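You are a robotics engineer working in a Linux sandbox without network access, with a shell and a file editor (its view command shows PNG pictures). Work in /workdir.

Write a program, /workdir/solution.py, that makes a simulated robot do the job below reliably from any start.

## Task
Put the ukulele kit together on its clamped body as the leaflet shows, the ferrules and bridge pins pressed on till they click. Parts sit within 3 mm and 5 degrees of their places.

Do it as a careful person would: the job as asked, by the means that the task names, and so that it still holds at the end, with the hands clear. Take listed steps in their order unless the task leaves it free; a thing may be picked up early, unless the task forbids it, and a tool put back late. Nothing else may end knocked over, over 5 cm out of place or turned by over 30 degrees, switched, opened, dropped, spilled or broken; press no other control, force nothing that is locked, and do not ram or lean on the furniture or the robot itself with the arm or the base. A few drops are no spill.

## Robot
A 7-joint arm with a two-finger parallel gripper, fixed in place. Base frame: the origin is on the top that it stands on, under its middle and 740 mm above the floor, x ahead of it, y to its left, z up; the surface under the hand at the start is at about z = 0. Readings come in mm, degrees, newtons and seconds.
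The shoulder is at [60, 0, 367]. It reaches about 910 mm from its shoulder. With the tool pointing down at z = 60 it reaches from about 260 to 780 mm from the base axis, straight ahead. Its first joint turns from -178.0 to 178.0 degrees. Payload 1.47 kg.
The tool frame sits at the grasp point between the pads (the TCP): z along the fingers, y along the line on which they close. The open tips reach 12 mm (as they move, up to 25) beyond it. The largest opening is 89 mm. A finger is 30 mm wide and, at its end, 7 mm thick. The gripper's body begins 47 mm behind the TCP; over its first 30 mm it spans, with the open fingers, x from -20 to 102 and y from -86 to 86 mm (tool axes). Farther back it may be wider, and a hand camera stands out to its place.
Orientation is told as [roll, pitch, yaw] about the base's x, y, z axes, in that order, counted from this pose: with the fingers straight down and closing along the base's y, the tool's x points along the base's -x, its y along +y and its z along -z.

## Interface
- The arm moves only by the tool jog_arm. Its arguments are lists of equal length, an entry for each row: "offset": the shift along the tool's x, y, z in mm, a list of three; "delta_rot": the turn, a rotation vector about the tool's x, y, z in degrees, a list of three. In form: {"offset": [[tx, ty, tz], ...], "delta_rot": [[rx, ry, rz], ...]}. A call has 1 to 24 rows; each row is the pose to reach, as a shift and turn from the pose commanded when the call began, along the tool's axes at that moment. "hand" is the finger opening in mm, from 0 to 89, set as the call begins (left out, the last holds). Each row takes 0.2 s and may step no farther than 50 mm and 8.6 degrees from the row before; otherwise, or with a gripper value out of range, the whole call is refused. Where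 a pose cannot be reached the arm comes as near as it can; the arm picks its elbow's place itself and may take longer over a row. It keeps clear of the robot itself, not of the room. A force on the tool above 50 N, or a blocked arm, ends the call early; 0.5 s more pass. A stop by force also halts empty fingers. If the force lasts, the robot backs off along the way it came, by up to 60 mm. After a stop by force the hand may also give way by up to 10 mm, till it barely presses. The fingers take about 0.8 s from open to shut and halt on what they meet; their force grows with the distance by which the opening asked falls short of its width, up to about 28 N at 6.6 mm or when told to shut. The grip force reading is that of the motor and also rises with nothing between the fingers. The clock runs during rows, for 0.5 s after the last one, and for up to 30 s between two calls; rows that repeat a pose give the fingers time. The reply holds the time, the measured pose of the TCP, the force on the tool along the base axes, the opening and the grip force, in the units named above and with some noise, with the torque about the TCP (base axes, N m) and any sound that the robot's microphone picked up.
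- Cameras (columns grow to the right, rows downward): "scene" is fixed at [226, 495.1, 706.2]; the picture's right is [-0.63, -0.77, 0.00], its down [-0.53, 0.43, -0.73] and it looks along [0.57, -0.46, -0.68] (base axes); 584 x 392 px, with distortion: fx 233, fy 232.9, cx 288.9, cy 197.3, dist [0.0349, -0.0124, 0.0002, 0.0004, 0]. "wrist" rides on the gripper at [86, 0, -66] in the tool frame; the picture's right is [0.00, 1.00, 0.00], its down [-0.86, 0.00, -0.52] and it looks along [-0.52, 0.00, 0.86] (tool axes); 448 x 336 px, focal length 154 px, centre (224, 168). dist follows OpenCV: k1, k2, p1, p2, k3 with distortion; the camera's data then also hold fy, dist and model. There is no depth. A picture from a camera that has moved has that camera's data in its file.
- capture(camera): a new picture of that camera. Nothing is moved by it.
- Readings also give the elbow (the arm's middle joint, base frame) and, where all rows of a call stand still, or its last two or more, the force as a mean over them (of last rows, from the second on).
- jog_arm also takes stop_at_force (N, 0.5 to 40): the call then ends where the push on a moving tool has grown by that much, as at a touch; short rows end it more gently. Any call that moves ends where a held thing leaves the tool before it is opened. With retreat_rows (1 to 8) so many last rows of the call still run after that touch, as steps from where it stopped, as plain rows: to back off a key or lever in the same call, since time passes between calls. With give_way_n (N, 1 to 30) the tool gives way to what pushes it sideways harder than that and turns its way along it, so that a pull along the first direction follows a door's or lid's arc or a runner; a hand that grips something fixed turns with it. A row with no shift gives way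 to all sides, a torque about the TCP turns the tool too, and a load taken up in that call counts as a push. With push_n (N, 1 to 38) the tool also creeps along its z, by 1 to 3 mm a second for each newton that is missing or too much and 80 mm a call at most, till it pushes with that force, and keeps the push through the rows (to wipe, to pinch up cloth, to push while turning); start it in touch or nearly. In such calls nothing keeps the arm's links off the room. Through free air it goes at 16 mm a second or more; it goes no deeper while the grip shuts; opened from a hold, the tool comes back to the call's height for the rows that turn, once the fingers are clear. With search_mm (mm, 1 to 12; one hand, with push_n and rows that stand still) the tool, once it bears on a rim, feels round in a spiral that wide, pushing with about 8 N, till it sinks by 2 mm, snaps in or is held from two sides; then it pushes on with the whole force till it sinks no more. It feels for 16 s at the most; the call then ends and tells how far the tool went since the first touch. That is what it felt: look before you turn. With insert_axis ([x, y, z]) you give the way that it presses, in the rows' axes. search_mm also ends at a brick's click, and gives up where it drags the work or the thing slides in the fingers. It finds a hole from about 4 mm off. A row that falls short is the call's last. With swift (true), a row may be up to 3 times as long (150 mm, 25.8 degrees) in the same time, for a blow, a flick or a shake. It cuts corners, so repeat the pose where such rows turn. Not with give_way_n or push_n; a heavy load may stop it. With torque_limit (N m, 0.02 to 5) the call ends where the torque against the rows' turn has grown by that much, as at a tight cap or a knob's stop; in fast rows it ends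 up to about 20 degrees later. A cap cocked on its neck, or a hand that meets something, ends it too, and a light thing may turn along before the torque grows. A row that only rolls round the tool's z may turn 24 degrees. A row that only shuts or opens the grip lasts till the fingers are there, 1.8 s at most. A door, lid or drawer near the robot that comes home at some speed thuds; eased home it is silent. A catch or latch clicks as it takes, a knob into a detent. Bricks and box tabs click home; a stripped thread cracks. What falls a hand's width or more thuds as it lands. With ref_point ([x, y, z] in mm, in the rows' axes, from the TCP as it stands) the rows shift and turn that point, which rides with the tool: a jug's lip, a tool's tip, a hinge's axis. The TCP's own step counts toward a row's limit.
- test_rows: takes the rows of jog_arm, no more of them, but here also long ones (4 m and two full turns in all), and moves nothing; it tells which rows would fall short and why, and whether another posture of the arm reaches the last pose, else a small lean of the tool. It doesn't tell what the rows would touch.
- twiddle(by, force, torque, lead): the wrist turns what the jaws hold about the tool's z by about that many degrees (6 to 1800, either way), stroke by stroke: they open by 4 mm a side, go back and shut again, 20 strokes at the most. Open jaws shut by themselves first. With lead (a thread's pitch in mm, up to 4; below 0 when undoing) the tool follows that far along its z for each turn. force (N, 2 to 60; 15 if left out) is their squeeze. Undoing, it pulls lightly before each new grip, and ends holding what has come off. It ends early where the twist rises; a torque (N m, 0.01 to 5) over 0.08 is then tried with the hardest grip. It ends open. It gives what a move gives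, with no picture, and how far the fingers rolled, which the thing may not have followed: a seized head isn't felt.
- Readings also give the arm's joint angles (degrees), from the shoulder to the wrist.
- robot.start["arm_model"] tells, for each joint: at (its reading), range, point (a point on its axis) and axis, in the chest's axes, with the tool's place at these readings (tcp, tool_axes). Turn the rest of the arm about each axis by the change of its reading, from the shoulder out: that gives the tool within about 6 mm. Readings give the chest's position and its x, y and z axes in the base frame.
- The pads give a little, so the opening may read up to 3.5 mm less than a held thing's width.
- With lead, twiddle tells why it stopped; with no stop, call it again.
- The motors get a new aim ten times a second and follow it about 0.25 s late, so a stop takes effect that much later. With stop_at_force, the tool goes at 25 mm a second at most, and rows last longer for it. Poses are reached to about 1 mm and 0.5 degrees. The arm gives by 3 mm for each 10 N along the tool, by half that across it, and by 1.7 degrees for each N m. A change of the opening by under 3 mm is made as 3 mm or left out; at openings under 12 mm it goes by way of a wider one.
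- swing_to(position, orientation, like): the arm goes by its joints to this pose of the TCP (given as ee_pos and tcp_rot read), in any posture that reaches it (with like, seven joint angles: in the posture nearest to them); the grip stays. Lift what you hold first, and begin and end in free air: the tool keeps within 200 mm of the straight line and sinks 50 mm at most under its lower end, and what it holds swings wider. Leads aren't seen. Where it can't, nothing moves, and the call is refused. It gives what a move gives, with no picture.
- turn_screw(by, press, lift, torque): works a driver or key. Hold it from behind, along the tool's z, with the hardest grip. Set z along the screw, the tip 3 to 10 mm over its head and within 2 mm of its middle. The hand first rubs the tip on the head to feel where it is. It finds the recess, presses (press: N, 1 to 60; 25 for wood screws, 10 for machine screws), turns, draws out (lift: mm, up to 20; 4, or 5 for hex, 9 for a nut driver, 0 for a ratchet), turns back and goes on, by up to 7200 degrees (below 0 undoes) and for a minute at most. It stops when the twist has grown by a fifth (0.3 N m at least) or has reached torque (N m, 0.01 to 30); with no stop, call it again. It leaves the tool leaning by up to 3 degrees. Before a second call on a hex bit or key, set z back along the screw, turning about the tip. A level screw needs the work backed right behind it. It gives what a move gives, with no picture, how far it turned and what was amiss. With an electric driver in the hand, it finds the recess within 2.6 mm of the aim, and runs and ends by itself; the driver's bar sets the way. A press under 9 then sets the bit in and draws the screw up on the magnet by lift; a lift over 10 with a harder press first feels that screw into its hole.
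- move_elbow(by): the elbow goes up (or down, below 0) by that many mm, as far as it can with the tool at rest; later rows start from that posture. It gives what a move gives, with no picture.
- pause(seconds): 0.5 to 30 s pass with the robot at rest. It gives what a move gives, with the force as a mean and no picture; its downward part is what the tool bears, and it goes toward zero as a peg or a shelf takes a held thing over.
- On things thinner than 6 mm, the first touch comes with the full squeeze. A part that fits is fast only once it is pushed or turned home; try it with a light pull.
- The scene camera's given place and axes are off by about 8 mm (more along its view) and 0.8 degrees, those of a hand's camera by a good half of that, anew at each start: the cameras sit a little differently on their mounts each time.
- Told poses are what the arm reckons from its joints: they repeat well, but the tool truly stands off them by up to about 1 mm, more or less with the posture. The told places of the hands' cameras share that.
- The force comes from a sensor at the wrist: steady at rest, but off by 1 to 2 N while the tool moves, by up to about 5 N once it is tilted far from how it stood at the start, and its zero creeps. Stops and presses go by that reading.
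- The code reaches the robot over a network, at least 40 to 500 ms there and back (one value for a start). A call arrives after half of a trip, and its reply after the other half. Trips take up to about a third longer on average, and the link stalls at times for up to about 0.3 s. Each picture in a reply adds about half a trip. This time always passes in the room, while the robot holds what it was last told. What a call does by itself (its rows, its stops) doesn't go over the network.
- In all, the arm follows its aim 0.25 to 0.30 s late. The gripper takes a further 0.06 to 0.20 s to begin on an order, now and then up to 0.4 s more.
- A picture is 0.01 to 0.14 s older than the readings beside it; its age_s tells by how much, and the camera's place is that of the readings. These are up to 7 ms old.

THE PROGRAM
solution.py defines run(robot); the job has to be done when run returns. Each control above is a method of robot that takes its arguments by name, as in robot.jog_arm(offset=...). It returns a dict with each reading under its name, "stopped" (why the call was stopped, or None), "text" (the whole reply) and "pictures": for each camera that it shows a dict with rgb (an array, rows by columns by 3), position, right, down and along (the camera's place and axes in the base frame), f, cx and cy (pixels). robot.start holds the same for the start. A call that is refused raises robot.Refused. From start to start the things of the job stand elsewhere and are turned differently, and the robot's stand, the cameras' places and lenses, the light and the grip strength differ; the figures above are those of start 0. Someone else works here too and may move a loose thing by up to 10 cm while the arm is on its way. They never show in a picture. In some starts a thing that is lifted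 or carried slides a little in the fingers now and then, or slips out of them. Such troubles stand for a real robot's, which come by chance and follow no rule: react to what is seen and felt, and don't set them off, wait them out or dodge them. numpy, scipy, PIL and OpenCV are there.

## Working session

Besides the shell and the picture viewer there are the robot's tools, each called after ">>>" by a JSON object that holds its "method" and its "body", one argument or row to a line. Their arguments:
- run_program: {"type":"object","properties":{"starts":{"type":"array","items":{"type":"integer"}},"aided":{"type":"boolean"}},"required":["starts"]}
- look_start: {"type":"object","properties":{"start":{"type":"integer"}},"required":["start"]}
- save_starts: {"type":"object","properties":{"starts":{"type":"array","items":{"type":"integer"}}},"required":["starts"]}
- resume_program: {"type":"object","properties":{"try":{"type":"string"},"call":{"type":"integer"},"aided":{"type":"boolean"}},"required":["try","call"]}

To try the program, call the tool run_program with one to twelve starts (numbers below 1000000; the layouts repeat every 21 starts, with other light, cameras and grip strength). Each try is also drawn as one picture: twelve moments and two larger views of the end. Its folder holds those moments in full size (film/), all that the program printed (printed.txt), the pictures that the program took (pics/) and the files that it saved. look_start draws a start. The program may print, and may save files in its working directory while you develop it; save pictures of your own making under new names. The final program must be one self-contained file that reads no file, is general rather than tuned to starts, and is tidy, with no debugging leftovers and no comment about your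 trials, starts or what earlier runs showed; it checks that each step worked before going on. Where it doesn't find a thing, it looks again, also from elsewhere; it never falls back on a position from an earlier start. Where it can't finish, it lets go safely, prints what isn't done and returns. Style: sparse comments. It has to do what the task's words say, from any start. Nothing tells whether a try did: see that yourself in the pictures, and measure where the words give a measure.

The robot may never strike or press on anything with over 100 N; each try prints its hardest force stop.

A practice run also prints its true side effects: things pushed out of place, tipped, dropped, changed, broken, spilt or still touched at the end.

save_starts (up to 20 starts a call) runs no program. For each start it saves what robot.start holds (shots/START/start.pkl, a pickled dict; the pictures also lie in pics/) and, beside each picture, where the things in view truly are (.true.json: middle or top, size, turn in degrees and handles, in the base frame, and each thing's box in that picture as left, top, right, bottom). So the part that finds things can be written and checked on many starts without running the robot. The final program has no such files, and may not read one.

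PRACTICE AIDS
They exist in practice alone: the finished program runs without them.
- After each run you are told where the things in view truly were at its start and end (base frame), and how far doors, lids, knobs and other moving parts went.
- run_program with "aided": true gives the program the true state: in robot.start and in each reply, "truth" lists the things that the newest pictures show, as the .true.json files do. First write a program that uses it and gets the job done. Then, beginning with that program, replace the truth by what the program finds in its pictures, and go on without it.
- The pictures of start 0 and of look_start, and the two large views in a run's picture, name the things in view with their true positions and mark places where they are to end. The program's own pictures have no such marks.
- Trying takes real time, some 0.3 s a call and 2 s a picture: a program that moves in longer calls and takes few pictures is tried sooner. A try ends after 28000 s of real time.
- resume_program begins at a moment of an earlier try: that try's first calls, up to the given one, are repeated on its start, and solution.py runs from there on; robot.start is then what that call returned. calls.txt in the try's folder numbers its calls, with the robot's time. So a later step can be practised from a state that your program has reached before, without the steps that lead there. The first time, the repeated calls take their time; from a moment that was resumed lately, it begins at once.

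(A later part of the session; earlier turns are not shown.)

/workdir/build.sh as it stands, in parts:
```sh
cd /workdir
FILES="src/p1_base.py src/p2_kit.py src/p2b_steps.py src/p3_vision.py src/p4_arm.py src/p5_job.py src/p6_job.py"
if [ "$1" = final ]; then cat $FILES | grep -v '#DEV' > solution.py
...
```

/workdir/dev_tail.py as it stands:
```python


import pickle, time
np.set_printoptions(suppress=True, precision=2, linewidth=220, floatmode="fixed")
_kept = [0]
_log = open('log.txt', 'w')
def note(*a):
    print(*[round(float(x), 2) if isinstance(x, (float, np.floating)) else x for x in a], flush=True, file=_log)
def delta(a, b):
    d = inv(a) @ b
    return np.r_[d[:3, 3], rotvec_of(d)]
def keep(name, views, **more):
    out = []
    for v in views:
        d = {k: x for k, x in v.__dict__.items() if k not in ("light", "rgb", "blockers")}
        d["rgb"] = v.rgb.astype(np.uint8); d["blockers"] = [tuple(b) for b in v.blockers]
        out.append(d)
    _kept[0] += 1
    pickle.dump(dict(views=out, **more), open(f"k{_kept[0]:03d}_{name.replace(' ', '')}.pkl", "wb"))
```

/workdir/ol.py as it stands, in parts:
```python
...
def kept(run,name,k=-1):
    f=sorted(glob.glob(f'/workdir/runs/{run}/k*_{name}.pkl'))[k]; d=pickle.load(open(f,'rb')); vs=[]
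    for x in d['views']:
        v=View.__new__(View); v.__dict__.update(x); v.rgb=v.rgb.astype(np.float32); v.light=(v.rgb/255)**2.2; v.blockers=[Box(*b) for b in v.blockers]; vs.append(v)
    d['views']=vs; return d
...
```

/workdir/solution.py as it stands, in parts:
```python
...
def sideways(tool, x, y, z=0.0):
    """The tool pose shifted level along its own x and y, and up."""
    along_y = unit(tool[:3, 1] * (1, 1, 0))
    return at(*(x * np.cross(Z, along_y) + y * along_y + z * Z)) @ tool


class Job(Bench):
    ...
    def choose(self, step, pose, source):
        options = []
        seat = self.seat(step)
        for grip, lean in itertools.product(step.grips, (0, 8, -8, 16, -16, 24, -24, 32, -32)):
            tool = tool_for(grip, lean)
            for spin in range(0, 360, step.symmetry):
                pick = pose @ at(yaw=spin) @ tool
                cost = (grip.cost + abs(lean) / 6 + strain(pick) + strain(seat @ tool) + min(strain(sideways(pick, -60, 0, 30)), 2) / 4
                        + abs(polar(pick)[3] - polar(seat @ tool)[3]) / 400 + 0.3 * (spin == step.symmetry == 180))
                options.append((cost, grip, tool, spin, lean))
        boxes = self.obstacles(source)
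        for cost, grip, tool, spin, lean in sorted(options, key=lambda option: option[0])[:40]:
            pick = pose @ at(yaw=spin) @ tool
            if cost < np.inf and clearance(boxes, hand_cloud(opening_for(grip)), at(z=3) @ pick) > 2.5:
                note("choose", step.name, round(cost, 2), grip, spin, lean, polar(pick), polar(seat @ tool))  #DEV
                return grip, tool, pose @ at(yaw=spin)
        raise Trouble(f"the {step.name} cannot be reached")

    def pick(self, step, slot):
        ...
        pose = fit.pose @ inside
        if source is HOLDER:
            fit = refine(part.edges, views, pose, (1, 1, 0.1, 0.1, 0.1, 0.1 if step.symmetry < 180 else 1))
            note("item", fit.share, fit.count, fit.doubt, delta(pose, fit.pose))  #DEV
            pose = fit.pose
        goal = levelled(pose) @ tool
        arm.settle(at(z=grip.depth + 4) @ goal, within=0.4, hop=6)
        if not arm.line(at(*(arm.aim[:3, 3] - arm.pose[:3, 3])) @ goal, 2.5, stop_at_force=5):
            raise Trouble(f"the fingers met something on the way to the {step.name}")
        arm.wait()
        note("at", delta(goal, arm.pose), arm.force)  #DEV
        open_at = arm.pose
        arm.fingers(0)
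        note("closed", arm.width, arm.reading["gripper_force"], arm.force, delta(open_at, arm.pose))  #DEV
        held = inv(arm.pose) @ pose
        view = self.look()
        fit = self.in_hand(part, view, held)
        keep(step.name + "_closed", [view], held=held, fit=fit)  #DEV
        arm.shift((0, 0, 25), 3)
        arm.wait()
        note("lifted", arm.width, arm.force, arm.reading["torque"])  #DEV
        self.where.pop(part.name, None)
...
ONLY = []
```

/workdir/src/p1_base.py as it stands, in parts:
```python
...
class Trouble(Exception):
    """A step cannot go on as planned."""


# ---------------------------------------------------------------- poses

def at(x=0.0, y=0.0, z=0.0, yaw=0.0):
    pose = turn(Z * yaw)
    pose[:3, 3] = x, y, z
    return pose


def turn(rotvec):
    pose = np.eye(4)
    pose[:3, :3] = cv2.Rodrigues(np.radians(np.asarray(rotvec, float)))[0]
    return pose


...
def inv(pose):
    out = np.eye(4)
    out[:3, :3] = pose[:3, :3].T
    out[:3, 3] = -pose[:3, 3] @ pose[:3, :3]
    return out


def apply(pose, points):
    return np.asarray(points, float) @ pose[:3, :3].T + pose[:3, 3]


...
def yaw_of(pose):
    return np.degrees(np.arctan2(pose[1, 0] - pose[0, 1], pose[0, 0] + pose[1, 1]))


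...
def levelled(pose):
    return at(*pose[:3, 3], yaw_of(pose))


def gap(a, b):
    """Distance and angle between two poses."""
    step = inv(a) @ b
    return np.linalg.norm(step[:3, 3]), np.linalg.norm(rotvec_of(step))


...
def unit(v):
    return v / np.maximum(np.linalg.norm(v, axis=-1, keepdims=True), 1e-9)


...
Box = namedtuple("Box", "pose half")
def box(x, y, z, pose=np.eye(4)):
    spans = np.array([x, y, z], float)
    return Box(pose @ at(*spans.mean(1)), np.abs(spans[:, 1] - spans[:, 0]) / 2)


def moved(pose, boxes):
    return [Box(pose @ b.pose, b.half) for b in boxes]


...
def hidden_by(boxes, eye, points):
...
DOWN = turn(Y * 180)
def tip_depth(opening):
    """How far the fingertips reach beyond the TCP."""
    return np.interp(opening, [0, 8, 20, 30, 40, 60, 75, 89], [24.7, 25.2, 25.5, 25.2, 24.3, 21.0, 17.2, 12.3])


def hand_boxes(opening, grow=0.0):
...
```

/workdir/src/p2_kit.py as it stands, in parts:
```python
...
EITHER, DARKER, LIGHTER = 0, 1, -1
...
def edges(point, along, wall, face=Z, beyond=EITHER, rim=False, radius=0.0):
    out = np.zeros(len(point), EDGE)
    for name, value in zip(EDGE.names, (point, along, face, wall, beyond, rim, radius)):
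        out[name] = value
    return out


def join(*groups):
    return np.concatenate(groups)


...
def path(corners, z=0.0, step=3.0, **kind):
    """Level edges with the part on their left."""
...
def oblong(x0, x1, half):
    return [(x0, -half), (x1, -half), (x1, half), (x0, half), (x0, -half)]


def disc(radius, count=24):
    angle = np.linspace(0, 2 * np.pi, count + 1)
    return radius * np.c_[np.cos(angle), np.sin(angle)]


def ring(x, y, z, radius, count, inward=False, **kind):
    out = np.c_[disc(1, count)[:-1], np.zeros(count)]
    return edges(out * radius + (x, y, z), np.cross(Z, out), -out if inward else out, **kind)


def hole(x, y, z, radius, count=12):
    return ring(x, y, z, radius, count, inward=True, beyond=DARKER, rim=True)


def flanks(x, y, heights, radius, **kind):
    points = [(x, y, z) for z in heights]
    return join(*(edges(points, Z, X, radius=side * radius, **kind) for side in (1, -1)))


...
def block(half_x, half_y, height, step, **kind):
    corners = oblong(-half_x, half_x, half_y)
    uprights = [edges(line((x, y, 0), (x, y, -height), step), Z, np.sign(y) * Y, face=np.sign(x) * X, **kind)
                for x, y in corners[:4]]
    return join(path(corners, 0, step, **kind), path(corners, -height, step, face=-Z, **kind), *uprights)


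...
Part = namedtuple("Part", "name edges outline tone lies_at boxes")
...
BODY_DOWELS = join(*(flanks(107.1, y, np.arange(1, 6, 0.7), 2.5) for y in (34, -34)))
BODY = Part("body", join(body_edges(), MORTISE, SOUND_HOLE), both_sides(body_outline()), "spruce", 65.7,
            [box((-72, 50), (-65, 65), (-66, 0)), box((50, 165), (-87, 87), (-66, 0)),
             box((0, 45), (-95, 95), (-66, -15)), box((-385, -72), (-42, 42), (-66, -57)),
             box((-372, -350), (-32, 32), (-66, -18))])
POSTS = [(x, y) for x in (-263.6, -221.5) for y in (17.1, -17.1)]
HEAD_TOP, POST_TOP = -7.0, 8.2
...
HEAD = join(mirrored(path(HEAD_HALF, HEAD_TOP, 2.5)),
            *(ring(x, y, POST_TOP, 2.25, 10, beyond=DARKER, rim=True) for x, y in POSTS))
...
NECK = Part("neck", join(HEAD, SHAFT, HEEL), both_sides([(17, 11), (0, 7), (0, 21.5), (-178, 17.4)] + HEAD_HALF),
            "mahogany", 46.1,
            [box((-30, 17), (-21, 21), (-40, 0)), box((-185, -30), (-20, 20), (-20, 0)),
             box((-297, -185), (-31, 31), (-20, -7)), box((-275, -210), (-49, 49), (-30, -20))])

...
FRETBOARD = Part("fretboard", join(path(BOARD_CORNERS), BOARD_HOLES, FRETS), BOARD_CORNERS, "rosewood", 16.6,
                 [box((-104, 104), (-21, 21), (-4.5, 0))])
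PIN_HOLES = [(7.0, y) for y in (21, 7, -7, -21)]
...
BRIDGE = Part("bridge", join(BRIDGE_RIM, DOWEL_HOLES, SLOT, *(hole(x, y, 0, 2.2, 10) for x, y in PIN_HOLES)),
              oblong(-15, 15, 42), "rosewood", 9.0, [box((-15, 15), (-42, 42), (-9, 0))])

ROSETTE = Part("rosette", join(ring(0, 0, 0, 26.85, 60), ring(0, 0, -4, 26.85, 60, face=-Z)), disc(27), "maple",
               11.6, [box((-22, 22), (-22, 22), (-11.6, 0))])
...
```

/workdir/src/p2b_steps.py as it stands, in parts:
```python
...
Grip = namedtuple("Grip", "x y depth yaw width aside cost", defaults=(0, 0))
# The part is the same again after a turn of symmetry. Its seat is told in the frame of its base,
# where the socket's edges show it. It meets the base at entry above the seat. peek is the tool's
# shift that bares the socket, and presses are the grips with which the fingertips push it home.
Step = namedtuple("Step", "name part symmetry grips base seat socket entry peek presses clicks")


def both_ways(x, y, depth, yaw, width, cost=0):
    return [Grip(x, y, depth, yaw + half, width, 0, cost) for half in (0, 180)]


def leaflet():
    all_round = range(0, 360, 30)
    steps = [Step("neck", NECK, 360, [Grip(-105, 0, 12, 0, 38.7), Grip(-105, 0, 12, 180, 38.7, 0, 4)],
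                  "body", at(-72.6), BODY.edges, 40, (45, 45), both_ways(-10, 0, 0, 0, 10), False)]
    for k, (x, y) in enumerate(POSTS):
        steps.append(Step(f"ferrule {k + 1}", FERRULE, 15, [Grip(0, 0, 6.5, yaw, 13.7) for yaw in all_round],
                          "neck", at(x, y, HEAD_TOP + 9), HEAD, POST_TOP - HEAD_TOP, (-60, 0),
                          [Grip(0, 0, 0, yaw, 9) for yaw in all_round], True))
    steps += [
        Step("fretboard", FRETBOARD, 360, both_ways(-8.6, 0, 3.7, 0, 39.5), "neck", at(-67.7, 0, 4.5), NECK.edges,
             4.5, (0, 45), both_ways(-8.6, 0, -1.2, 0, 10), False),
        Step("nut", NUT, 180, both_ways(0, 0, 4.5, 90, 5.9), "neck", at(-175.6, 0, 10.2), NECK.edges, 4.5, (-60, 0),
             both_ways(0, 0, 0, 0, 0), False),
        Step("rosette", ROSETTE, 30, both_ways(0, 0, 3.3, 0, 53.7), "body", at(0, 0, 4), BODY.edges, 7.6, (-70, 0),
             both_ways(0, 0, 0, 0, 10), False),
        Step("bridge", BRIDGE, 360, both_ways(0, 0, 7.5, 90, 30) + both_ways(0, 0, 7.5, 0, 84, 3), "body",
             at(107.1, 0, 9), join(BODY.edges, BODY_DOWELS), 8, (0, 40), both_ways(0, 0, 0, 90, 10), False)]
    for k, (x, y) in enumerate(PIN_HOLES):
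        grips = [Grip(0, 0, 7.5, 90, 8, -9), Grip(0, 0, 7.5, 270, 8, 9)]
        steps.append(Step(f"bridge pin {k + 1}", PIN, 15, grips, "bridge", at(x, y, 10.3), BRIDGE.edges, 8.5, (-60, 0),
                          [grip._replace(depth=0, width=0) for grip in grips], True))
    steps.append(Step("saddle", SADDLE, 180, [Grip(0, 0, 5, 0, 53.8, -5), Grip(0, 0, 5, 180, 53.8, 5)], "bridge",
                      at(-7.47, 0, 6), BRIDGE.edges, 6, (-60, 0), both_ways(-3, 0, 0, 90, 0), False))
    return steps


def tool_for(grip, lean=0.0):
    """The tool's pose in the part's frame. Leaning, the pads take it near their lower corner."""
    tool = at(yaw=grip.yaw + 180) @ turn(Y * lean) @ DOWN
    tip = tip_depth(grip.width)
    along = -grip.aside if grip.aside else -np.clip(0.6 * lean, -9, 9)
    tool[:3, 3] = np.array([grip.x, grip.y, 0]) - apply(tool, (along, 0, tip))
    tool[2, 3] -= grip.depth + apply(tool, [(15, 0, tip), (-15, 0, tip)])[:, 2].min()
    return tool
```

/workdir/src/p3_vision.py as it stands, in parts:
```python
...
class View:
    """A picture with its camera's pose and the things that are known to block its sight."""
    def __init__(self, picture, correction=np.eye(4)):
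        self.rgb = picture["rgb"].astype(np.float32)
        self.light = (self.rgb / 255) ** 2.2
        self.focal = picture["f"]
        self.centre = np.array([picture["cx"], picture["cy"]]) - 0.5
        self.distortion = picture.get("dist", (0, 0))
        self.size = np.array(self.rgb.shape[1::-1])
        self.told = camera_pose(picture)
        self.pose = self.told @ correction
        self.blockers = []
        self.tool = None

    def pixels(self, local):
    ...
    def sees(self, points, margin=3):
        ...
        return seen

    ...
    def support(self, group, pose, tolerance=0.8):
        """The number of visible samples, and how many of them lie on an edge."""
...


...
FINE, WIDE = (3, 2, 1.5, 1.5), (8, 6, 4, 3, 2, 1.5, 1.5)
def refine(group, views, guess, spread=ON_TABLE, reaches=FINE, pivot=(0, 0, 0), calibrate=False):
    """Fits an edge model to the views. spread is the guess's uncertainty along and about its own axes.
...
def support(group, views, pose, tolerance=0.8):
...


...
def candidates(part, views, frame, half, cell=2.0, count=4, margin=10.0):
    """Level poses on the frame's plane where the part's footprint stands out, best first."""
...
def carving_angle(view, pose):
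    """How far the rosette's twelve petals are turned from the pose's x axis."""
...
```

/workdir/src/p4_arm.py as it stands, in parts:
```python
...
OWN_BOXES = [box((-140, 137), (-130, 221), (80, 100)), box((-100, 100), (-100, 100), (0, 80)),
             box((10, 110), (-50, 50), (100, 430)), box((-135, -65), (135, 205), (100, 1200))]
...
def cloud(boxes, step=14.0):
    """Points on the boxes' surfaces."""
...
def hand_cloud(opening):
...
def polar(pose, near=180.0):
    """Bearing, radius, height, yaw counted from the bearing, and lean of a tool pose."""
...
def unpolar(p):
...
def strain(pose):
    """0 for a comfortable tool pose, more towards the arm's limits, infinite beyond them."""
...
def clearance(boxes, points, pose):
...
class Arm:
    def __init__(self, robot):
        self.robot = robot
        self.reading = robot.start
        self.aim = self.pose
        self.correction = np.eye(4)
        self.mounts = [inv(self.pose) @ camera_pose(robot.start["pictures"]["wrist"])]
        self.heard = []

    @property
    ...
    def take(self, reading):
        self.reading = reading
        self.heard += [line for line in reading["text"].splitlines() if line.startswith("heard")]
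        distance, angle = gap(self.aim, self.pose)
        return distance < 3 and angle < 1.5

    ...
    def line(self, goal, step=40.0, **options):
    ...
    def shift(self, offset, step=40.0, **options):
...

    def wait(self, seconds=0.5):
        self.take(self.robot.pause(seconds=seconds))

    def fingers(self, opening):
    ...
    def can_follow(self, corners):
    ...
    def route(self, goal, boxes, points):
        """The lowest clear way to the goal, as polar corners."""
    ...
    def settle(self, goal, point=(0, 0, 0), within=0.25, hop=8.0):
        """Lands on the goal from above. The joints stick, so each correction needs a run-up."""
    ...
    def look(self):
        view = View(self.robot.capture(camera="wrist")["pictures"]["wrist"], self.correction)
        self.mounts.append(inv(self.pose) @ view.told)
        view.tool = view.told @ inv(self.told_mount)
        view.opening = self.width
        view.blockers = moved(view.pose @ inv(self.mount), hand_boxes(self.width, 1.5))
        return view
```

```bash
cd /workdir && python3 - <<'E'
p='src/p2_kit.py'; s=open(p).read()
a=s.index('ROSETTE = Part('); 
s=s[:a]+'''ROSETTE = Part("rosette", join(ring(0, 0, 0, 26.85, 60), ring(0, 0, -5, 26.85, 60, face=-Z)), disc(27), "maple",
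               11.6, [box((-25, 25), (-10, 10), (-11.6, 0), at(yaw=yaw)) for yaw in range(0, 180, 45)])

NUT = Part("nut", block(2.95, 17.45, 10.2, 1.5), oblong(-3, 3, 17.5), "bone", 10.2,
           [box((-3, 3), (-17.5, 17.5), (-10.2, 0))])
SADDLE = Part("saddle", block(1.5, 26.9, 12, 1.5), oblong(-1.5, 1.5, 27), "bone", 12.0,
              [box((-1.5, 1.5), (-27, 27), (-12, 0))])
FERRULE = Part("ferrule", join(hole(0, 0, 0, 3.28, 20), ring(0, 0, 0, 5.1, 16), ring(0, 0, -9, 6.6, 20, face=-Z),
                               flanks(0, 0, (-4, -5.5, -7), 6.5)),
               disc(7), "brass", 9.0, [box((-6, 6), (-6, 6), (-9, 0))])
PIN = Part("bridge pin", join(hole(0, 0, 0, 1.55, 12), ring(0, 0, 0, 3.1, 12), flanks(0, 0, (-2, -4, -6, -8), 3.9),
                              flanks(0, 0, (-14, -15, -16), 2), ring(0, 0, -18.5, 1.2, 10, face=-Z)),
           disc(4), "bone", 18.5, [box((-4, 4), (-4, 4), (-9.5, 0)), box((-1.5, 1.5), (-1.5, 1.5), (-18.5, -9.5))])

INSET = path(oblong(46, 108, 36), 3.3, beyond=LIGHTER)
HOLDER = Part("parts holder", join(path(oblong(-114, 114, 42)), INSET), oblong(-114, 114, 42), "beech", 13.0,
              [box((-114, 114), (-42, 42), (-13, 0)), box((46, 108), (-36, 36), (0, 3.3))])
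IN_HOLDER = {"ferrule": [at(x, y, 9.1) for x in (-18, 18) for y in (20, -20)],
             "bridge pin": [at(x, y, 10.3) for x in (-58, -94) for y in (20, -20)],
             "nut": [at(58, 0, 10.2)], "saddle": [at(96, 0, 12)]}
# The neck and the fretboard lie on rests, which stay behind.
RESTS = {"neck": [box((-305, 22), (-25, 25), (-46, -40)), box((-305, -255), (-25, 25), (-40, -18))],
         "fretboard": [box((-75, 75), (-16, 16), (-16.6, -4.6))]}


def middle_of(part):
    return np.r_[(np.min(part.outline, 0) + np.max(part.outline, 0)) / 2, 0]


def length_of(part):
    return np.ptp(part.outline, axis=0).max()
'''
s=s.replace('''[box((-30, 17), (-21, 21), (-40, 0)), box((-185, -30), (-20, 20), (-20, 0)),
             box((-297, -185), (-31, 31), (-20, -7)), box((-275, -210), (-49, 49), (-30, -20))])''','''[box((0, 17), (-11, 11), (-40, 0)), box((-30, 0), (-21, 21), (-40, 0)), box((-185, -30), (-19, 19), (-20, 0)),
             box((-297, -185), (-30, 30), (-20, -7)), box((-275, -210), (-49, 49), (-30, -20)),
             *(box((x - 3, x + 3), (y - 3, y + 3), (HEAD_TOP, POST_TOP)) for x, y in POSTS)])''')
open(p,'w').write(s)

p='src/p2b_steps.py'; s=open(p).read()
a=s.index('# The part is the same'); b=s.index('def tool_for')
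s=s[:a]+'''# The part is the same again after a turn of symmetry. Its seat is told in the frame of its base,
# where the socket's edges show it. It meets the base at entry above the seat and goes in under push.
# peek is the tool's shift that bares the socket. With presses the fingertips push it home.
Step = namedtuple("Step", "name part symmetry grips base seat socket entry peek presses push clicks",
                  defaults=(8, False))


def both_ways(x, y, depth, yaw, width, cost=0):
    return [Grip(x, y, depth, yaw + half, width, 0, cost) for half in (0, 180)]


def leaflet():
    all_round = range(0, 360, 30)
    steps = [Step("neck", NECK, 360, [Grip(-105, 0, 12, 0, 38.7), Grip(-105, 0, 12, 180, 38.7, 0, 6)],
                  "body", at(-72.6), BODY.edges, 40, (40, 55), both_ways(-4, 0, 0, 0, 0))]
    for k, (x, y) in enumerate(POSTS):
        steps.append(Step(f"ferrule {k + 1}", FERRULE, 15, [Grip(0, 0, 6.8, yaw, 13.6) for yaw in all_round],
                          "neck", at(x, y, HEAD_TOP + 9), HEAD, POST_TOP - HEAD_TOP, (-60, 0),
                          [Grip(0, 0, 0, yaw, 9) for yaw in all_round], 6, True))
    steps += [
        Step("fretboard", FRETBOARD, 360, both_ways(-8.6, 0, 3.7, 0, 40), "neck", at(-67.7, 0, 4.5), NECK.edges,
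             4.5, (0, 50), both_ways(-8.6, 0, -1.2, 0, 0)),
        Step("nut", NUT, 180, both_ways(0, 0, 4.5, 90, 5.9), "fretboard", at(-107.7, 0, 5.7), FRETBOARD.edges,
             4.5, (-60, 0), both_ways(0, 0, 0, 90, 0)),
        Step("rosette", ROSETTE, 30, both_ways(0, 0, 4, 0, 53.8), "body", at(0, 0, 5), BODY.edges, 6.6, (-70, 0),
             both_ways(0, 0, 0, 0, 0)),
        Step("bridge", BRIDGE, 360, both_ways(0, 0, 7.5, 90, 29.5) + both_ways(0, 0, 7.5, 0, 84, 3), "body",
             at(107.1, 0, 9), join(BODY.edges, BODY_DOWELS), 8, (0, 40), both_ways(0, 0, 0, 90, 0))]
    for k, (x, y) in enumerate(PIN_HOLES):
        grips = [Grip(0, 0, 7, 90, 8.5, -9), Grip(0, 0, 7, 270, 8.5, 9)]
        steps.append(Step(f"bridge pin {k + 1}", PIN, 15, grips, "bridge", at(x, y, 9.5), BRIDGE.edges, 9, (-60, 0),
                          [grip._replace(depth=0, width=0) for grip in grips], 11, True))
    steps.append(Step("saddle", SADDLE, 180, [Grip(0, 0, 5.3, 0, 53.8, -5), Grip(0, 0, 5.3, 180, 53.8, 5)], "bridge",
                      at(-7.47, 0, 6.5), BRIDGE.edges, 5.5, (-60, 0), both_ways(-2, 0, 0, 90, 0)))
    return steps


'''+s[b:]
open(p,'w').write(s)

p='src/p3_vision.py'; s=open(p).read()
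s=s.replace('''        self.blockers = []
        self.tool = None
''','''        self.tool, self.hand, self.blockers = None, [], []
''')
open(p,'w').write(s)

p='src/p4_arm.py'; s=open(p).read()
s=s.replace('''        view.opening = self.width
        view.blockers = moved(view.pose @ inv(self.mount), hand_boxes(self.width, 1.5))
''','''        view.hand = view.blockers = moved(view.tool, hand_boxes(self.width, 0.8))
''')
s=s.replace('''        self.heard = []
''','''        self.clicks = 0
''')
s=s.replace('''        self.heard += [line for line in reading["text"].splitlines() if line.startswith("heard")]
''','''        sounds = [line for line in reading["text"].splitlines() if line.startswith("heard")]
        self.clicks += any("snap" in line or "click" in line for line in sounds)
        if sounds or reading["stopped"] and "as was asked" not in reading["stopped"]: note("  !!", reading["time_s"], sounds, reading["stopped"], reading["width"], self.pose[:3, 3])  #DEV
''')
s=s.replace('''                self.aim = self.pose
                return False
''','''                if not self.reading["stopped"]: note("  !! short", gap(self.aim, self.pose), self.reading["joint angles"], self.reading["text"].splitlines()[-1][:150])  #DEV
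                self.aim = self.pose
                return False
''')
s=s.replace('''    def wait(self''','''    def nudge(self, goal, step, **options):
        """Moves so that the measured pose, rather than the commanded one, comes to the goal."""
        return self.line(goal @ inv(self.pose) @ self.aim, step, **options)

    def wait(self''')
open(p,'w').write(s)
E
cat > src/p5_job.py <<'E'


# ---------------------------------------------------------------- the bench

# Behind the jig stand the leaflet, leaning back, a mug and the wall.
BACKDROP = [box((-440, 200), (0, 200), (-20, 300), at(0, 175, -66) @ turn(X * -27)),
            box((370, 520), (280, 430), (-66, 34)), box((-1000, 1000), (430, 600), (-66, 1200))]
SURVEY_SPOTS = [(270, 40), (-120, -50), (-400, -30), (80, -170), (-280, -210), (-560, -90), (420, -120), (0, 130)]


class Bench:
    """Knows where things are, and looks for them."""

    def __init__(self, robot):
        self.robot = robot
        self.arm = Arm(robot)
        self.where = {}
        self.stock = {}
        self.rests = []
        self.load = []

    @property
    def body(self):
        return self.pose_of("body")

    def pose_of(self, name):
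        if name in self.stock:
            return self.pose_of(HOLDER.name) @ self.stock[name][1]
        return self.where[name][1]

    def solids(self, without=()):
        things = {**self.where, **(self.stock if HOLDER.name in self.where else {})}
        return OWN_BOXES + [b for name, (part, _) in things.items() if name not in without
                            for b in moved(self.pose_of(name), part.boxes)]

    def obstacles(self, without=()):
        return self.solids(without) + self.rests + (moved(self.body, BACKDROP) if "body" in self.where else [])

    def points(self):
        hand = hand_cloud(self.arm.width)
        return np.r_[hand, cloud(self.load)] if self.load else hand

    def travel(self, goal):
        self.arm.travel(goal, self.obstacles(), self.points())

    def screened(self, views, name):
        """The views, told what may hide the named thing."""
        for view in views:
            load = [Box(view.tool @ b.pose, b.half + 2) for b in self.load] if view.hand else []
            view.blockers = view.hand + load + self.solids([name])
        return views

    def visit(self, options, room=10.0):
        """Goes to the cheapest of the (cost, tool pose) options that is clear and within reach."""
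        here, boxes, points = self.arm.here(), self.obstacles(), self.points()
        ranked = sorted(((cost + strain(pose) + abs(polar(pose)[3] - here[3]) / 200, k)
                         for k, (cost, pose) in enumerate(options)))
        tests = 0
        for cost, k in ranked:
            pose = options[k][1]
            if cost == np.inf or tests > 12:
                break
            if clearance(boxes, points, pose) < room:
                continue
            tests += 1
            try:
                corners = self.arm.route(pose, boxes, points)
            except Trouble:
                continue
            if self.arm.can_follow(corners):
                self.travel(pose)
                return True
        return False

    def overlook(self, target, distance):
        """A picture of the target from about that far, as steep as the arm allows."""
        options, mount = [], self.arm.mount
        screens = OWN_BOXES + (moved(self.body, BODY.boxes[:2]) if "body" in self.where else [])
        for yaw, pitch in itertools.product(range(0, 360, 20), (25, 12, 0, -15, -30)):
            tool = at(yaw=yaw) @ turn(Y * pitch) @ DOWN
            tool[:3, 3] = target - apply(tool @ mount, distance * unit(np.array([0, -0.25, 1])))
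            eye = apply(tool, mount[:3, 3])
            hidden = hidden_by(screens, eye, target + 12 * Z + np.pad(disc(45, 6), ((0, 0), (0, 1)))).mean()
            options.append((abs(pitch - 12) / 15 + 6 * hidden, tool))
        return [self.arm.look()] if self.visit(options, 25) else []

    def find_body(self):
        views = [View(self.robot.start["pictures"]["scene"])]
        for spot in ((330, 0), (300, -350), (300, 350), None):
            for _, pose in candidates(BODY, views, at(350, 0, BODY.lies_at), (500, 850), cell=3, count=3, margin=12):
                fit = refine(BODY.edges, views, pose, (10, 10, 5, 0.5, 0.5, 5))
                if fit.share > 0.7 and fit.count > 100:
                    self.where["body"] = BODY, at(*fit.pose[:2, 3], BODY.lies_at, yaw_of(fit.pose))
                    return
            if spot:
                views = (self.overlook(np.array([*spot, 0.0]), 480)
                         or [View(self.robot.capture(camera="scene")["pictures"]["scene"])])
        raise Trouble("the ukulele's body was not found")

    def calibrate(self):
        """Measures how the hand camera sits on its mount, from views of the body all round."""
        middle = polar(self.body @ at(40, 0, 125) @ DOWN)
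        middle[1] = np.clip(middle[1], 250, 620)
        rolls = [(50, 0), (115, 25), (180, 0), (180, -25), (245, 25), (310, 0)]
        views = []
        for roll, pitch in rolls[::1 if self.arm.here()[3] < 180 else -1]:
            options = [(k, at(z=rise) @ unpolar([*middle[:3], roll + aside, 0, pitch * share]))
                       for k, (share, rise, aside) in enumerate(itertools.product((1, 0.5), (0, 40), (0, -20, 20)))]
            if self.visit(options, 15):
                views.append(self.arm.look())
        if len(views) < 3:
            raise Trouble("the body could not be seen from enough sides")
        rough = self.body
        for view in self.screened(views, "body"):
            _, guess = candidates(BODY, [view], self.body, (200, 140), count=1)[0]
            fit = refine(BODY.edges, [view], guess, (8, 8, 5, 0.5, 0.5, 3), WIDE)
            if fit.share > 0.7:
                rough = at(*fit.pose[:2, 3], BODY.lies_at, yaw_of(fit.pose))
                break
        fit = refine(BODY.edges, views, rough, (8, 8, 0.6, 0.15, 0.15, 3), (12, 10) + WIDE, calibrate=True)
        if fit.share < 0.7:
            raise Trouble("the hand camera could not be calibrated")
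        self.where["body"], self.arm.correction = (BODY, levelled(fit.pose)), fit.correction
        note("calibrated", fit.share, delta(np.eye(4), fit.correction), fit.pose[:3, 3], yaw_of(fit.pose))  #DEV

    def spot(self, part, views, centre, half):
        """Looks for the part in the given region of the views, and notes where it is."""
        frame, middle = at(*centre[:2], part.lies_at, yaw_of(self.body)), middle_of(part)
        best = None
        for score, pose in candidates(part, self.screened(views, part.name), frame, half):
            seeing = [v for v in views if v.sees(apply(pose, part.edges["point"])).mean() > 0.4]
            if score < 0.25 or not seeing:
                continue
            view = min(seeing, key=lambda v: np.linalg.norm(v.pose[:3, 3] - pose[:3, 3]))
            for flip, slide in itertools.product((0, 180), (0, -4, 4) if part is FRETBOARD else (0,)):
                guess = pose @ at(*middle, flip) @ at(*(slide * X - middle))
                fit = refine(part.edges, [view], guess, reaches=(5, 4) + FINE, pivot=middle)
                if fit.share > 0.6 and (best is None or score + fit.share > best[0]):
                    spin = carving_angle(view, fit.pose) if part is ROSETTE else 0
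                    best = score + fit.share, levelled(fit.pose) @ at(yaw=spin)
        if best:
            self.where[part.name] = part, best[1]
        note("spot", part.name, best and (best[0], best[1][:3, 3], yaw_of(best[1])))  #DEV
        return best is not None

    def survey(self, parts):
        """Looks over the table, from more places while something is missing."""
        views = []
        for count, (x, y) in enumerate(SURVEY_SPOTS):
            views += self.overlook(apply(self.body, (x, y, -65)), 360)
            if count >= 2:
                parts = [p for p in parts if not self.spot(p, views, apply(self.body, (-80, 0, 0)), (640, 400))]
                if not parts:
                    break

    def find(self, part):
        """Looks for the part where it was last, and then all over."""
        for attempt in range(2):
            if part.name in self.where:
                centre = apply(self.pose_of(part.name), middle_of(part))
                for distance in (230, 330):
                    views = self.overlook(centre, distance + length_of(part) / 5)
                    if views and self.spot(part, views, centre, (140, 140)):
                        return
            if attempt == 0:
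                self.survey([part])
        raise Trouble(f"the {part.name} was not found")
E
cat > src/p6_job.py <<'E'


# ---------------------------------------------------------------- the job

LEANS = (0, 8, -8, 16, -16, 24, -24, 32, -32)
TRIAL_SHIFTS = [(0, 0), (0, 0), (-0.7, 0), (0.7, 0), (0, 0.7), (0, -0.7), (-1.5, 0), (1.5, 0), (-2.4, 0), (2.4, 0)]


def sideways(tool, x, y, z=0.0):
    """The tool pose shifted level along its own x and y, and up."""
    along_y = unit(tool[:3, 1] * (1, 1, 0))
    return at(*(x * np.cross(Z, along_y) + y * along_y + z * Z)) @ tool


def opening_for(grip):
    return min(89.0, grip.width + 12)


class Job(Bench):
    def seat(self, step):
        return self.pose_of(step.base) @ step.seat

    def choose(self, step):
        """The grip and the tool's pose on the part that suit both ends of the way, and the turn of symmetry."""
        pose, seat, options = self.pose_of(step.name), self.seat(step), []
        for grip, lean in itertools.product(step.grips, LEANS):
            tool = tool_for(grip, lean)
            placing = grip.cost + abs(lean) / 6 + strain(seat @ tool)
            for spin in range(0, 360, step.symmetry):
                pick = pose @ at(yaw=spin) @ tool
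                cost = (placing + strain(pick) + min(strain(sideways(pick, -60, 0, 30)), 2) / 4
                        + abs(polar(pick)[3] - polar(seat @ tool)[3]) / 400 + 0.5 * (spin == step.symmetry == 180))
                if cost < np.inf:
                    options.append((cost, grip, tool, spin))
        boxes = self.obstacles([step.name])
        for cost, grip, tool, spin in sorted(options, key=lambda option: option[0])[:150]:
            hand = hand_cloud(opening_for(grip))
            ends = [at(z=4) @ place @ tool for place in (pose @ at(yaw=spin), seat)]
            if all(clearance(boxes, hand, end) > 1.5 and clearance(boxes, hand[hand[:, 2] < -30], end) > 6
                   for end in ends):
                note("choose", round(cost, 2), tuple(grip), spin, polar(ends[0]).round(), polar(ends[1]).round())  #DEV
                return grip, tool, spin
        raise Trouble(f"the {step.name} cannot be reached")

    def peek(self, hover, x, y):
        """A picture from beside the hover pose."""
        shifts = itertools.product((1, 0.6, 0.3), (8, 40, 80), (1, -1) if y else (1,))
        options = [(k / 2, sideways(hover, x * share, y * side, rise)) for k, (share, rise, side) in enumerate(shifts)]
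        return [self.arm.look()] if self.visit(options, 6) else []

    def sight(self, step, grip, tool, spin):
        """Hovers over the part and measures it from close by."""
        anchor = HOLDER if step.name in self.stock else step.part
        views, hover = [], None
        for _ in range(3):
            pose = self.pose_of(step.name) @ at(yaw=spin)
            hover = at(z=grip.depth + 14) @ pose @ tool
            if not views:
                eye = apply(hover, self.arm.mount[:3, 3]) - apply(pose, (grip.x, grip.y, 0))
                views = self.peek(hover, -np.hypot(*eye[:2]) * (0.4 if length_of(step.part) > 150 else 0.9), 0)
            self.travel(hover)
            views.append(self.arm.look())
            name = HOLDER.name if anchor is HOLDER else step.name
            before = self.pose_of(name)
            fit = refine(anchor.edges, self.screened(views, name), before, (3, 3, 0.7, 0.1, 0.1, 2), (4,) + FINE,
                         pivot=apply(inv(before), pose[:3, 3]))
            note("source", fit.share, fit.count, delta(before, fit.pose), fit.pose[:3, 3]); keep(step.name + "_src", views, source=fit.pose)  #DEV
            if fit.share < 0.65:
                return None
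            self.where[name] = anchor, levelled(fit.pose) if anchor is not HOLDER else fit.pose
            found = self.pose_of(step.name) @ at(yaw=spin)
            if gap(found, pose)[0] < 4:
                break
        if anchor is HOLDER:
            fit = refine(step.part.edges, self.screened(views, step.name), found,
                         (0.5, 0.5, 0.1, 0.1, 0.1, 0.01 if step.symmetry < 180 else 0.5))
            note("item", fit.share, fit.count, delta(found, fit.pose))  #DEV
            if fit.share < 0.5:
                self.where[step.name] = step.part, self.pose_of(step.name)
                del self.stock[step.name]
                raise Trouble(f"the {step.name} is not in the holder")
            found = fit.pose
        return levelled(found)

    def pick(self, step):
        """Takes the part and lifts it. Returns its pose in the hand."""
        arm, part = self.arm, step.part
        anchor = HOLDER if step.name in self.stock else part
        for attempt in range(3):
            if attempt or anchor is not HOLDER:
                arm.fingers(89)
                self.find(anchor)
            grip, tool, spin = self.choose(step)
            arm.fingers(opening_for(grip))
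            pose = self.sight(step, grip, tool, spin)
            if pose is not None:
                break
        else:
            raise Trouble(f"the {step.name} could not be made out")
        arm.settle(at(z=grip.depth + 5) @ pose @ tool, within=0.5, hop=6)
        if not arm.nudge(pose @ tool, 2, stop_at_force=7):
            note("met", delta(pose @ tool, arm.pose), arm.force, arm.reading["stopped"])  #DEV
            arm.shift((0, 0, 20), 5)
            raise Trouble(f"the fingers met something on the way to the {step.name}")
        note("at", delta(pose @ tool, arm.pose), arm.force)  #DEV
        arm.fingers(0)
        note("closed", arm.width, arm.reading["gripper_force"], arm.force)  #DEV
        if abs(arm.width - grip.width) > 2.5:
            self.release(grip.width)
            raise Trouble(f"the fingers did not get hold of the {step.name}")
        held = inv(arm.pose) @ pose
        held[1, 3] -= apply(held, (grip.x, grip.y, 0))[1]
        self.stock.pop(step.name, None)
        self.where.pop(step.name, None)
        self.load = moved(held, part.boxes)
        arm.grasp = arm.width
        arm.shift((0, 0, 22), 3)
        return held

    def release(self, width):
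        self.arm.grasp, self.load = None, []
        self.arm.fingers(min(89, max(width + 8, 14)))
        self.arm.shift((0, 0, 18), 5)

    def in_hand(self, step, view, held):
        """The part's pose in the hand now. It can slide along the pads and swing between them."""
        part, view.blockers = step.part, view.hand
        pivot = inv(held)[:3, 3] * (1, 1, 0)
        long = length_of(part) > 80
        frame = at(*apply(held, pivot))
        spread = (0.3, 0.3, 0.6, 0.2, 0.2, 0.2) if not long else (0.5, 0.5, 0.6, 0.2, 1.5, 1)
        if part is BRIDGE:
            spread = (0.5, 0.5, 0.4, 0.5, 0.5, 1)

        def fitted(guess):
            return refine(part.edges, [view], view.tool @ guess, spread, pivot=pivot)

        fit = fitted(held)
        if fit.share < 0.75:
            slides = itertools.product(np.arange(-3, 3.1, 1.5), np.arange(-3, 7.6, 1.5),
                                       np.arange(-10, 10.1, 2) if long else (0,))
            guesses = [(np.hypot(2 * x, z), frame @ at(x, 0, z) @ turn(Y * swing) @ inv(frame) @ held)
                       for x, z, swing in slides]
            guesses.sort(key=lambda g: g[0] / 100 - support(part.edges, [view], view.tool @ g[1], 1.2))
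            for _, guess in guesses[:4]:
                other = fitted(guess)
                if other.share > max(fit.share + 0.08, 0.6):
                    fit = other
        out = inv(view.tool) @ fit.pose
        note("in hand", fit.share, fit.count, delta(frame, out @ inv(held) @ frame)); keep(step.name + "_hand", [view], held=out, before=held)  #DEV
        if fit.share < 0.45:
            return held
        self.load = moved(out, part.boxes)
        return out

    def aim_at_seat(self, step, held):
        """Hovers over the seat and measures it and the held part in the same picture."""
        views = self.peek(at(z=step.entry + 12) @ self.seat(step) @ inv(held), *step.peek)
        if views:
            held = self.in_hand(step, views[0], held)
        self.travel(at(z=step.entry + 12) @ self.seat(step) @ inv(held))
        views.append(self.arm.look())
        held = self.in_hand(step, views[-1], held)
        base = self.pose_of(step.base)
        fit = refine(step.socket, self.screened(views, step.base), base, (1.5, 1.5, 0.7, 0.1, 0.1, 0.3),
                     pivot=step.seat[:3, 3])
        note("socket", fit.share, fit.count, fit.doubt[:3], delta(base @ step.seat, fit.pose @ step.seat)); keep(step.name + "_sock", views, held=held, base=fit.pose)  #DEV
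        return (fit.pose if fit.share > 0.55 else base) @ step.seat, held

    def lower(self, step, seat, held):
        """Lowers the part in stages, yielding to side forces. Returns how far it still stands proud."""
        arm, free = self.arm, self.arm.force
        left, aside, stalls = step.entry + 2.5, seat[:3, 3] - (arm.pose @ held)[:3, 3], 0
        for stage in range(14):
            goal = seat.copy()
            goal[:3, 3] = (arm.pose @ held)[:3, 3] + (*aside[:2], -min(8, left + 4))
            clicks = arm.clicks
            arm.nudge(goal @ inv(held), 1, stop_at_force=step.push if stage else 4)
            arm.wait()
            if length_of(step.part) > 150:
                held = self.in_hand(step, arm.look(), held)
            before, left = left, (arm.pose @ held)[2, 3] - seat[2, 3]
            note("down", delta(seat, arm.pose @ held), (arm.force - free) @ seat[:3, :3])  #DEV
            stalls += before - left < 1
            if left < 1.4 or stalls == 2 or arm.clicks > clicks:
                break
            force = (arm.force - free) * (1, 1, 0)
            aside = np.clip(force / 6, -0.5, 0.5) * (np.linalg.norm(force) > 0.6)
        return left, held

    def insert(self, step, held):
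        arm = self.arm
        seat, held = self.aim_at_seat(step, held)
        for x, y in TRIAL_SHIFTS:
            target = sideways(seat @ inv(held), x, y) @ held
            arm.settle(at(z=step.entry + 2.5) @ target @ inv(held), held[:3, 3])
            note("settled", (x, y), delta(at(z=step.entry + 2.5) @ seat, arm.pose @ held))  #DEV
            left, held = self.lower(step, target, held)
            if left < max(step.entry - 2.5, 0) or left < 2:
                break
            arm.shift((0, 0, step.entry + 8 - left), 2)
            held = self.in_hand(step, arm.look(), held)
        else:
            raise Trouble(f"the {step.name} would not go in")
        self.release(arm.width)
        self.where[step.name] = step.part, seat

    def press(self, step, clicks):
        """Pushes the part home with the fingertips, and checks its height and place."""
        arm, seat = self.arm, self.pose_of(step.name)
        arm.fingers(step.presses[0].width)
        options = [(abs(lean) / 4, at(z=step.entry + 4 if step.entry < 10 else 10) @ seat @ tool_for(grip, lean))
                   for grip in step.presses for lean in LEANS[:5]]
        if not self.visit(options, 0.3):
            raise Trouble(f"the {step.name} cannot be pressed")
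        top = seat[2, 3] - step.presses[0].depth
        if step.part is FERRULE:
            arm.settle(arm.aim, (0, 0, 25), 0.35, 5)
        for force in (3, 30, 36) if step.clicks else (3, 8, 25):
            height = apply(arm.pose, [(x, 0, tip_depth(arm.width)) for x in (15, -15)])[:, 2].min() - top
            if force > 3 and (arm.clicks > clicks if step.clicks else force > 8 and height < 1.5):
                break
            arm.shift((0, 0, -height - 4 - force / 3), 1, stop_at_force=force)
            note("press", force, arm.width, apply(arm.pose, [(x, 0, tip_depth(arm.width)) for x in (15, -15)])[:, 2].min() - top, arm.force)  #DEV
        height = apply(arm.pose, [(x, 0, tip_depth(arm.width)) for x in (15, -15)])[:, 2].min() - top
        arm.shift((0, 0, 45), 9)
        if abs(height) > 2.2:
            raise Trouble(f"the {step.name} does not sit flush")
        if step.clicks:
            if arm.clicks == clicks:
                raise Trouble(f"the {step.name} did not click")
            return
        arm.wait()
        views = self.screened([arm.look()], step.name)
        fit = refine(step.part.edges, views, seat, (1, 1, 0.3, 0.1, 0.1, 0.01 if step.symmetry < 180 else 0.5))
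        note("seated", fit.share, fit.count, delta(seat, fit.pose)); keep(step.name + "_done", views, seat=seat)  #DEV
        if fit.share < 0.55 or gap(fit.pose, seat)[0] > 2.5:
            raise Trouble(f"the {step.name} is not in its place")
        self.where[step.name] = step.part, levelled(fit.pose)

    def fit_part(self, step):
        clicks = self.arm.clicks
        self.insert(step, self.pick(step))
        self.press(step, clicks)

    def prepare(self, steps):
        self.arm.shift((0, 0, max(0, 330 - self.arm.pose[2, 3])))
        self.find_body()
        self.calibrate()
        self.survey([NECK, FRETBOARD, BRIDGE, ROSETTE, HOLDER])
        self.rests = [b for name, boxes in RESTS.items() if name in self.where for b in moved(self.pose_of(name), boxes)]
        slots = {name: iter(poses) for name, poses in IN_HOLDER.items()}
        self.stock = {step.name: (step.part, next(slots[step.part.name])) for step in steps if step.part.name in slots}


def run(robot):
    job, steps, failed = Job(robot), leaflet(), []
    job.prepare(steps)
    for step in steps:
        if ONLY and step.name not in ONLY: continue  #DEV
        note("=====", step.name, job.arm.reading["time_s"])  #DEV
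        if step.base in failed:
            failed.append(step.name)
            continue
        try:
            job.fit_part(step)
        except Trouble as trouble:
            note("TROUBLE", trouble); print(step.name, "-", trouble)  #DEV
            failed.append(step.name)
            here = job.arm.pose[:3, 3] * (1, 1, 0)
            if job.arm.grasp and not isinstance(trouble, Dropped): break
            job.arm.grasp, job.load = None, []
            job.arm.shift((0, 0, 30)); job.arm.fingers(89)
            keep("trouble", job.overlook(here, 260) + [View(robot.capture(camera="scene")["pictures"]["scene"])], here=here)  #DEV
    print("failed:", failed)
E
python3 - <<'E'
p='/workdir/src/p1_base.py'; s=open(p).read()
s=s.replace('''    """A step cannot go on as planned."""
''','''    """A step cannot go on as planned."""


class Dropped(Trouble):
    """The held part has left the fingers."""
''')
open(p,'w').write(s)
p='/workdir/src/p4_arm.py'; s=open(p).read()
s=s.replace('''        self.clicks = 0
''','''        self.clicks = 0
        self.grasp = None
''')
s=s.replace('''        distance, angle = gap(self.aim, self.pose)
''','''        if self.grasp and self.width < 0.6 * self.grasp:
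            self.aim, self.grasp = self.pose, None
            raise Dropped("it slipped out of the fingers")
        distance, angle = gap(self.aim, self.pose)
''')
open(p,'w').write(s)
p='/workdir/dev_tail.py'; s=open(p).read()
s=s.replace('("light", "rgb", "blockers")','("light", "rgb", "blockers", "hand")').replace('d["blockers"] = [tuple(b) for b in v.blockers]','d["blockers"] = [tuple(b) for b in v.blockers]; d["hand"] = [tuple(b) for b in v.hand]')
open(p,'w').write(s)
p='/workdir/ol.py'; s=open(p).read()
s=s.replace("v.blockers=[Box(*b) for b in v.blockers]; vs","v.blockers=[Box(*b) for b in v.blockers]; v.hand=[Box(*b) for b in x.get('hand',[])]; vs")
open(p,'w').write(s)
E
sh build.sh; cat > lg.sh <<'E'
# usage: lg.sh run_start [awk step regex]
sed 's/np.float64//g; s/array//g; s/  */ /g; s/\[ /[/g; s/-0\.00/0/g; s/0\.00/0/g' /workdir/runs/$1/log.txt | cut -c1-${W:-170} | awk -v r="${2:-.}" '/=====/{p=($0~r)} p'
E
```

```text
1291 solution.py
```

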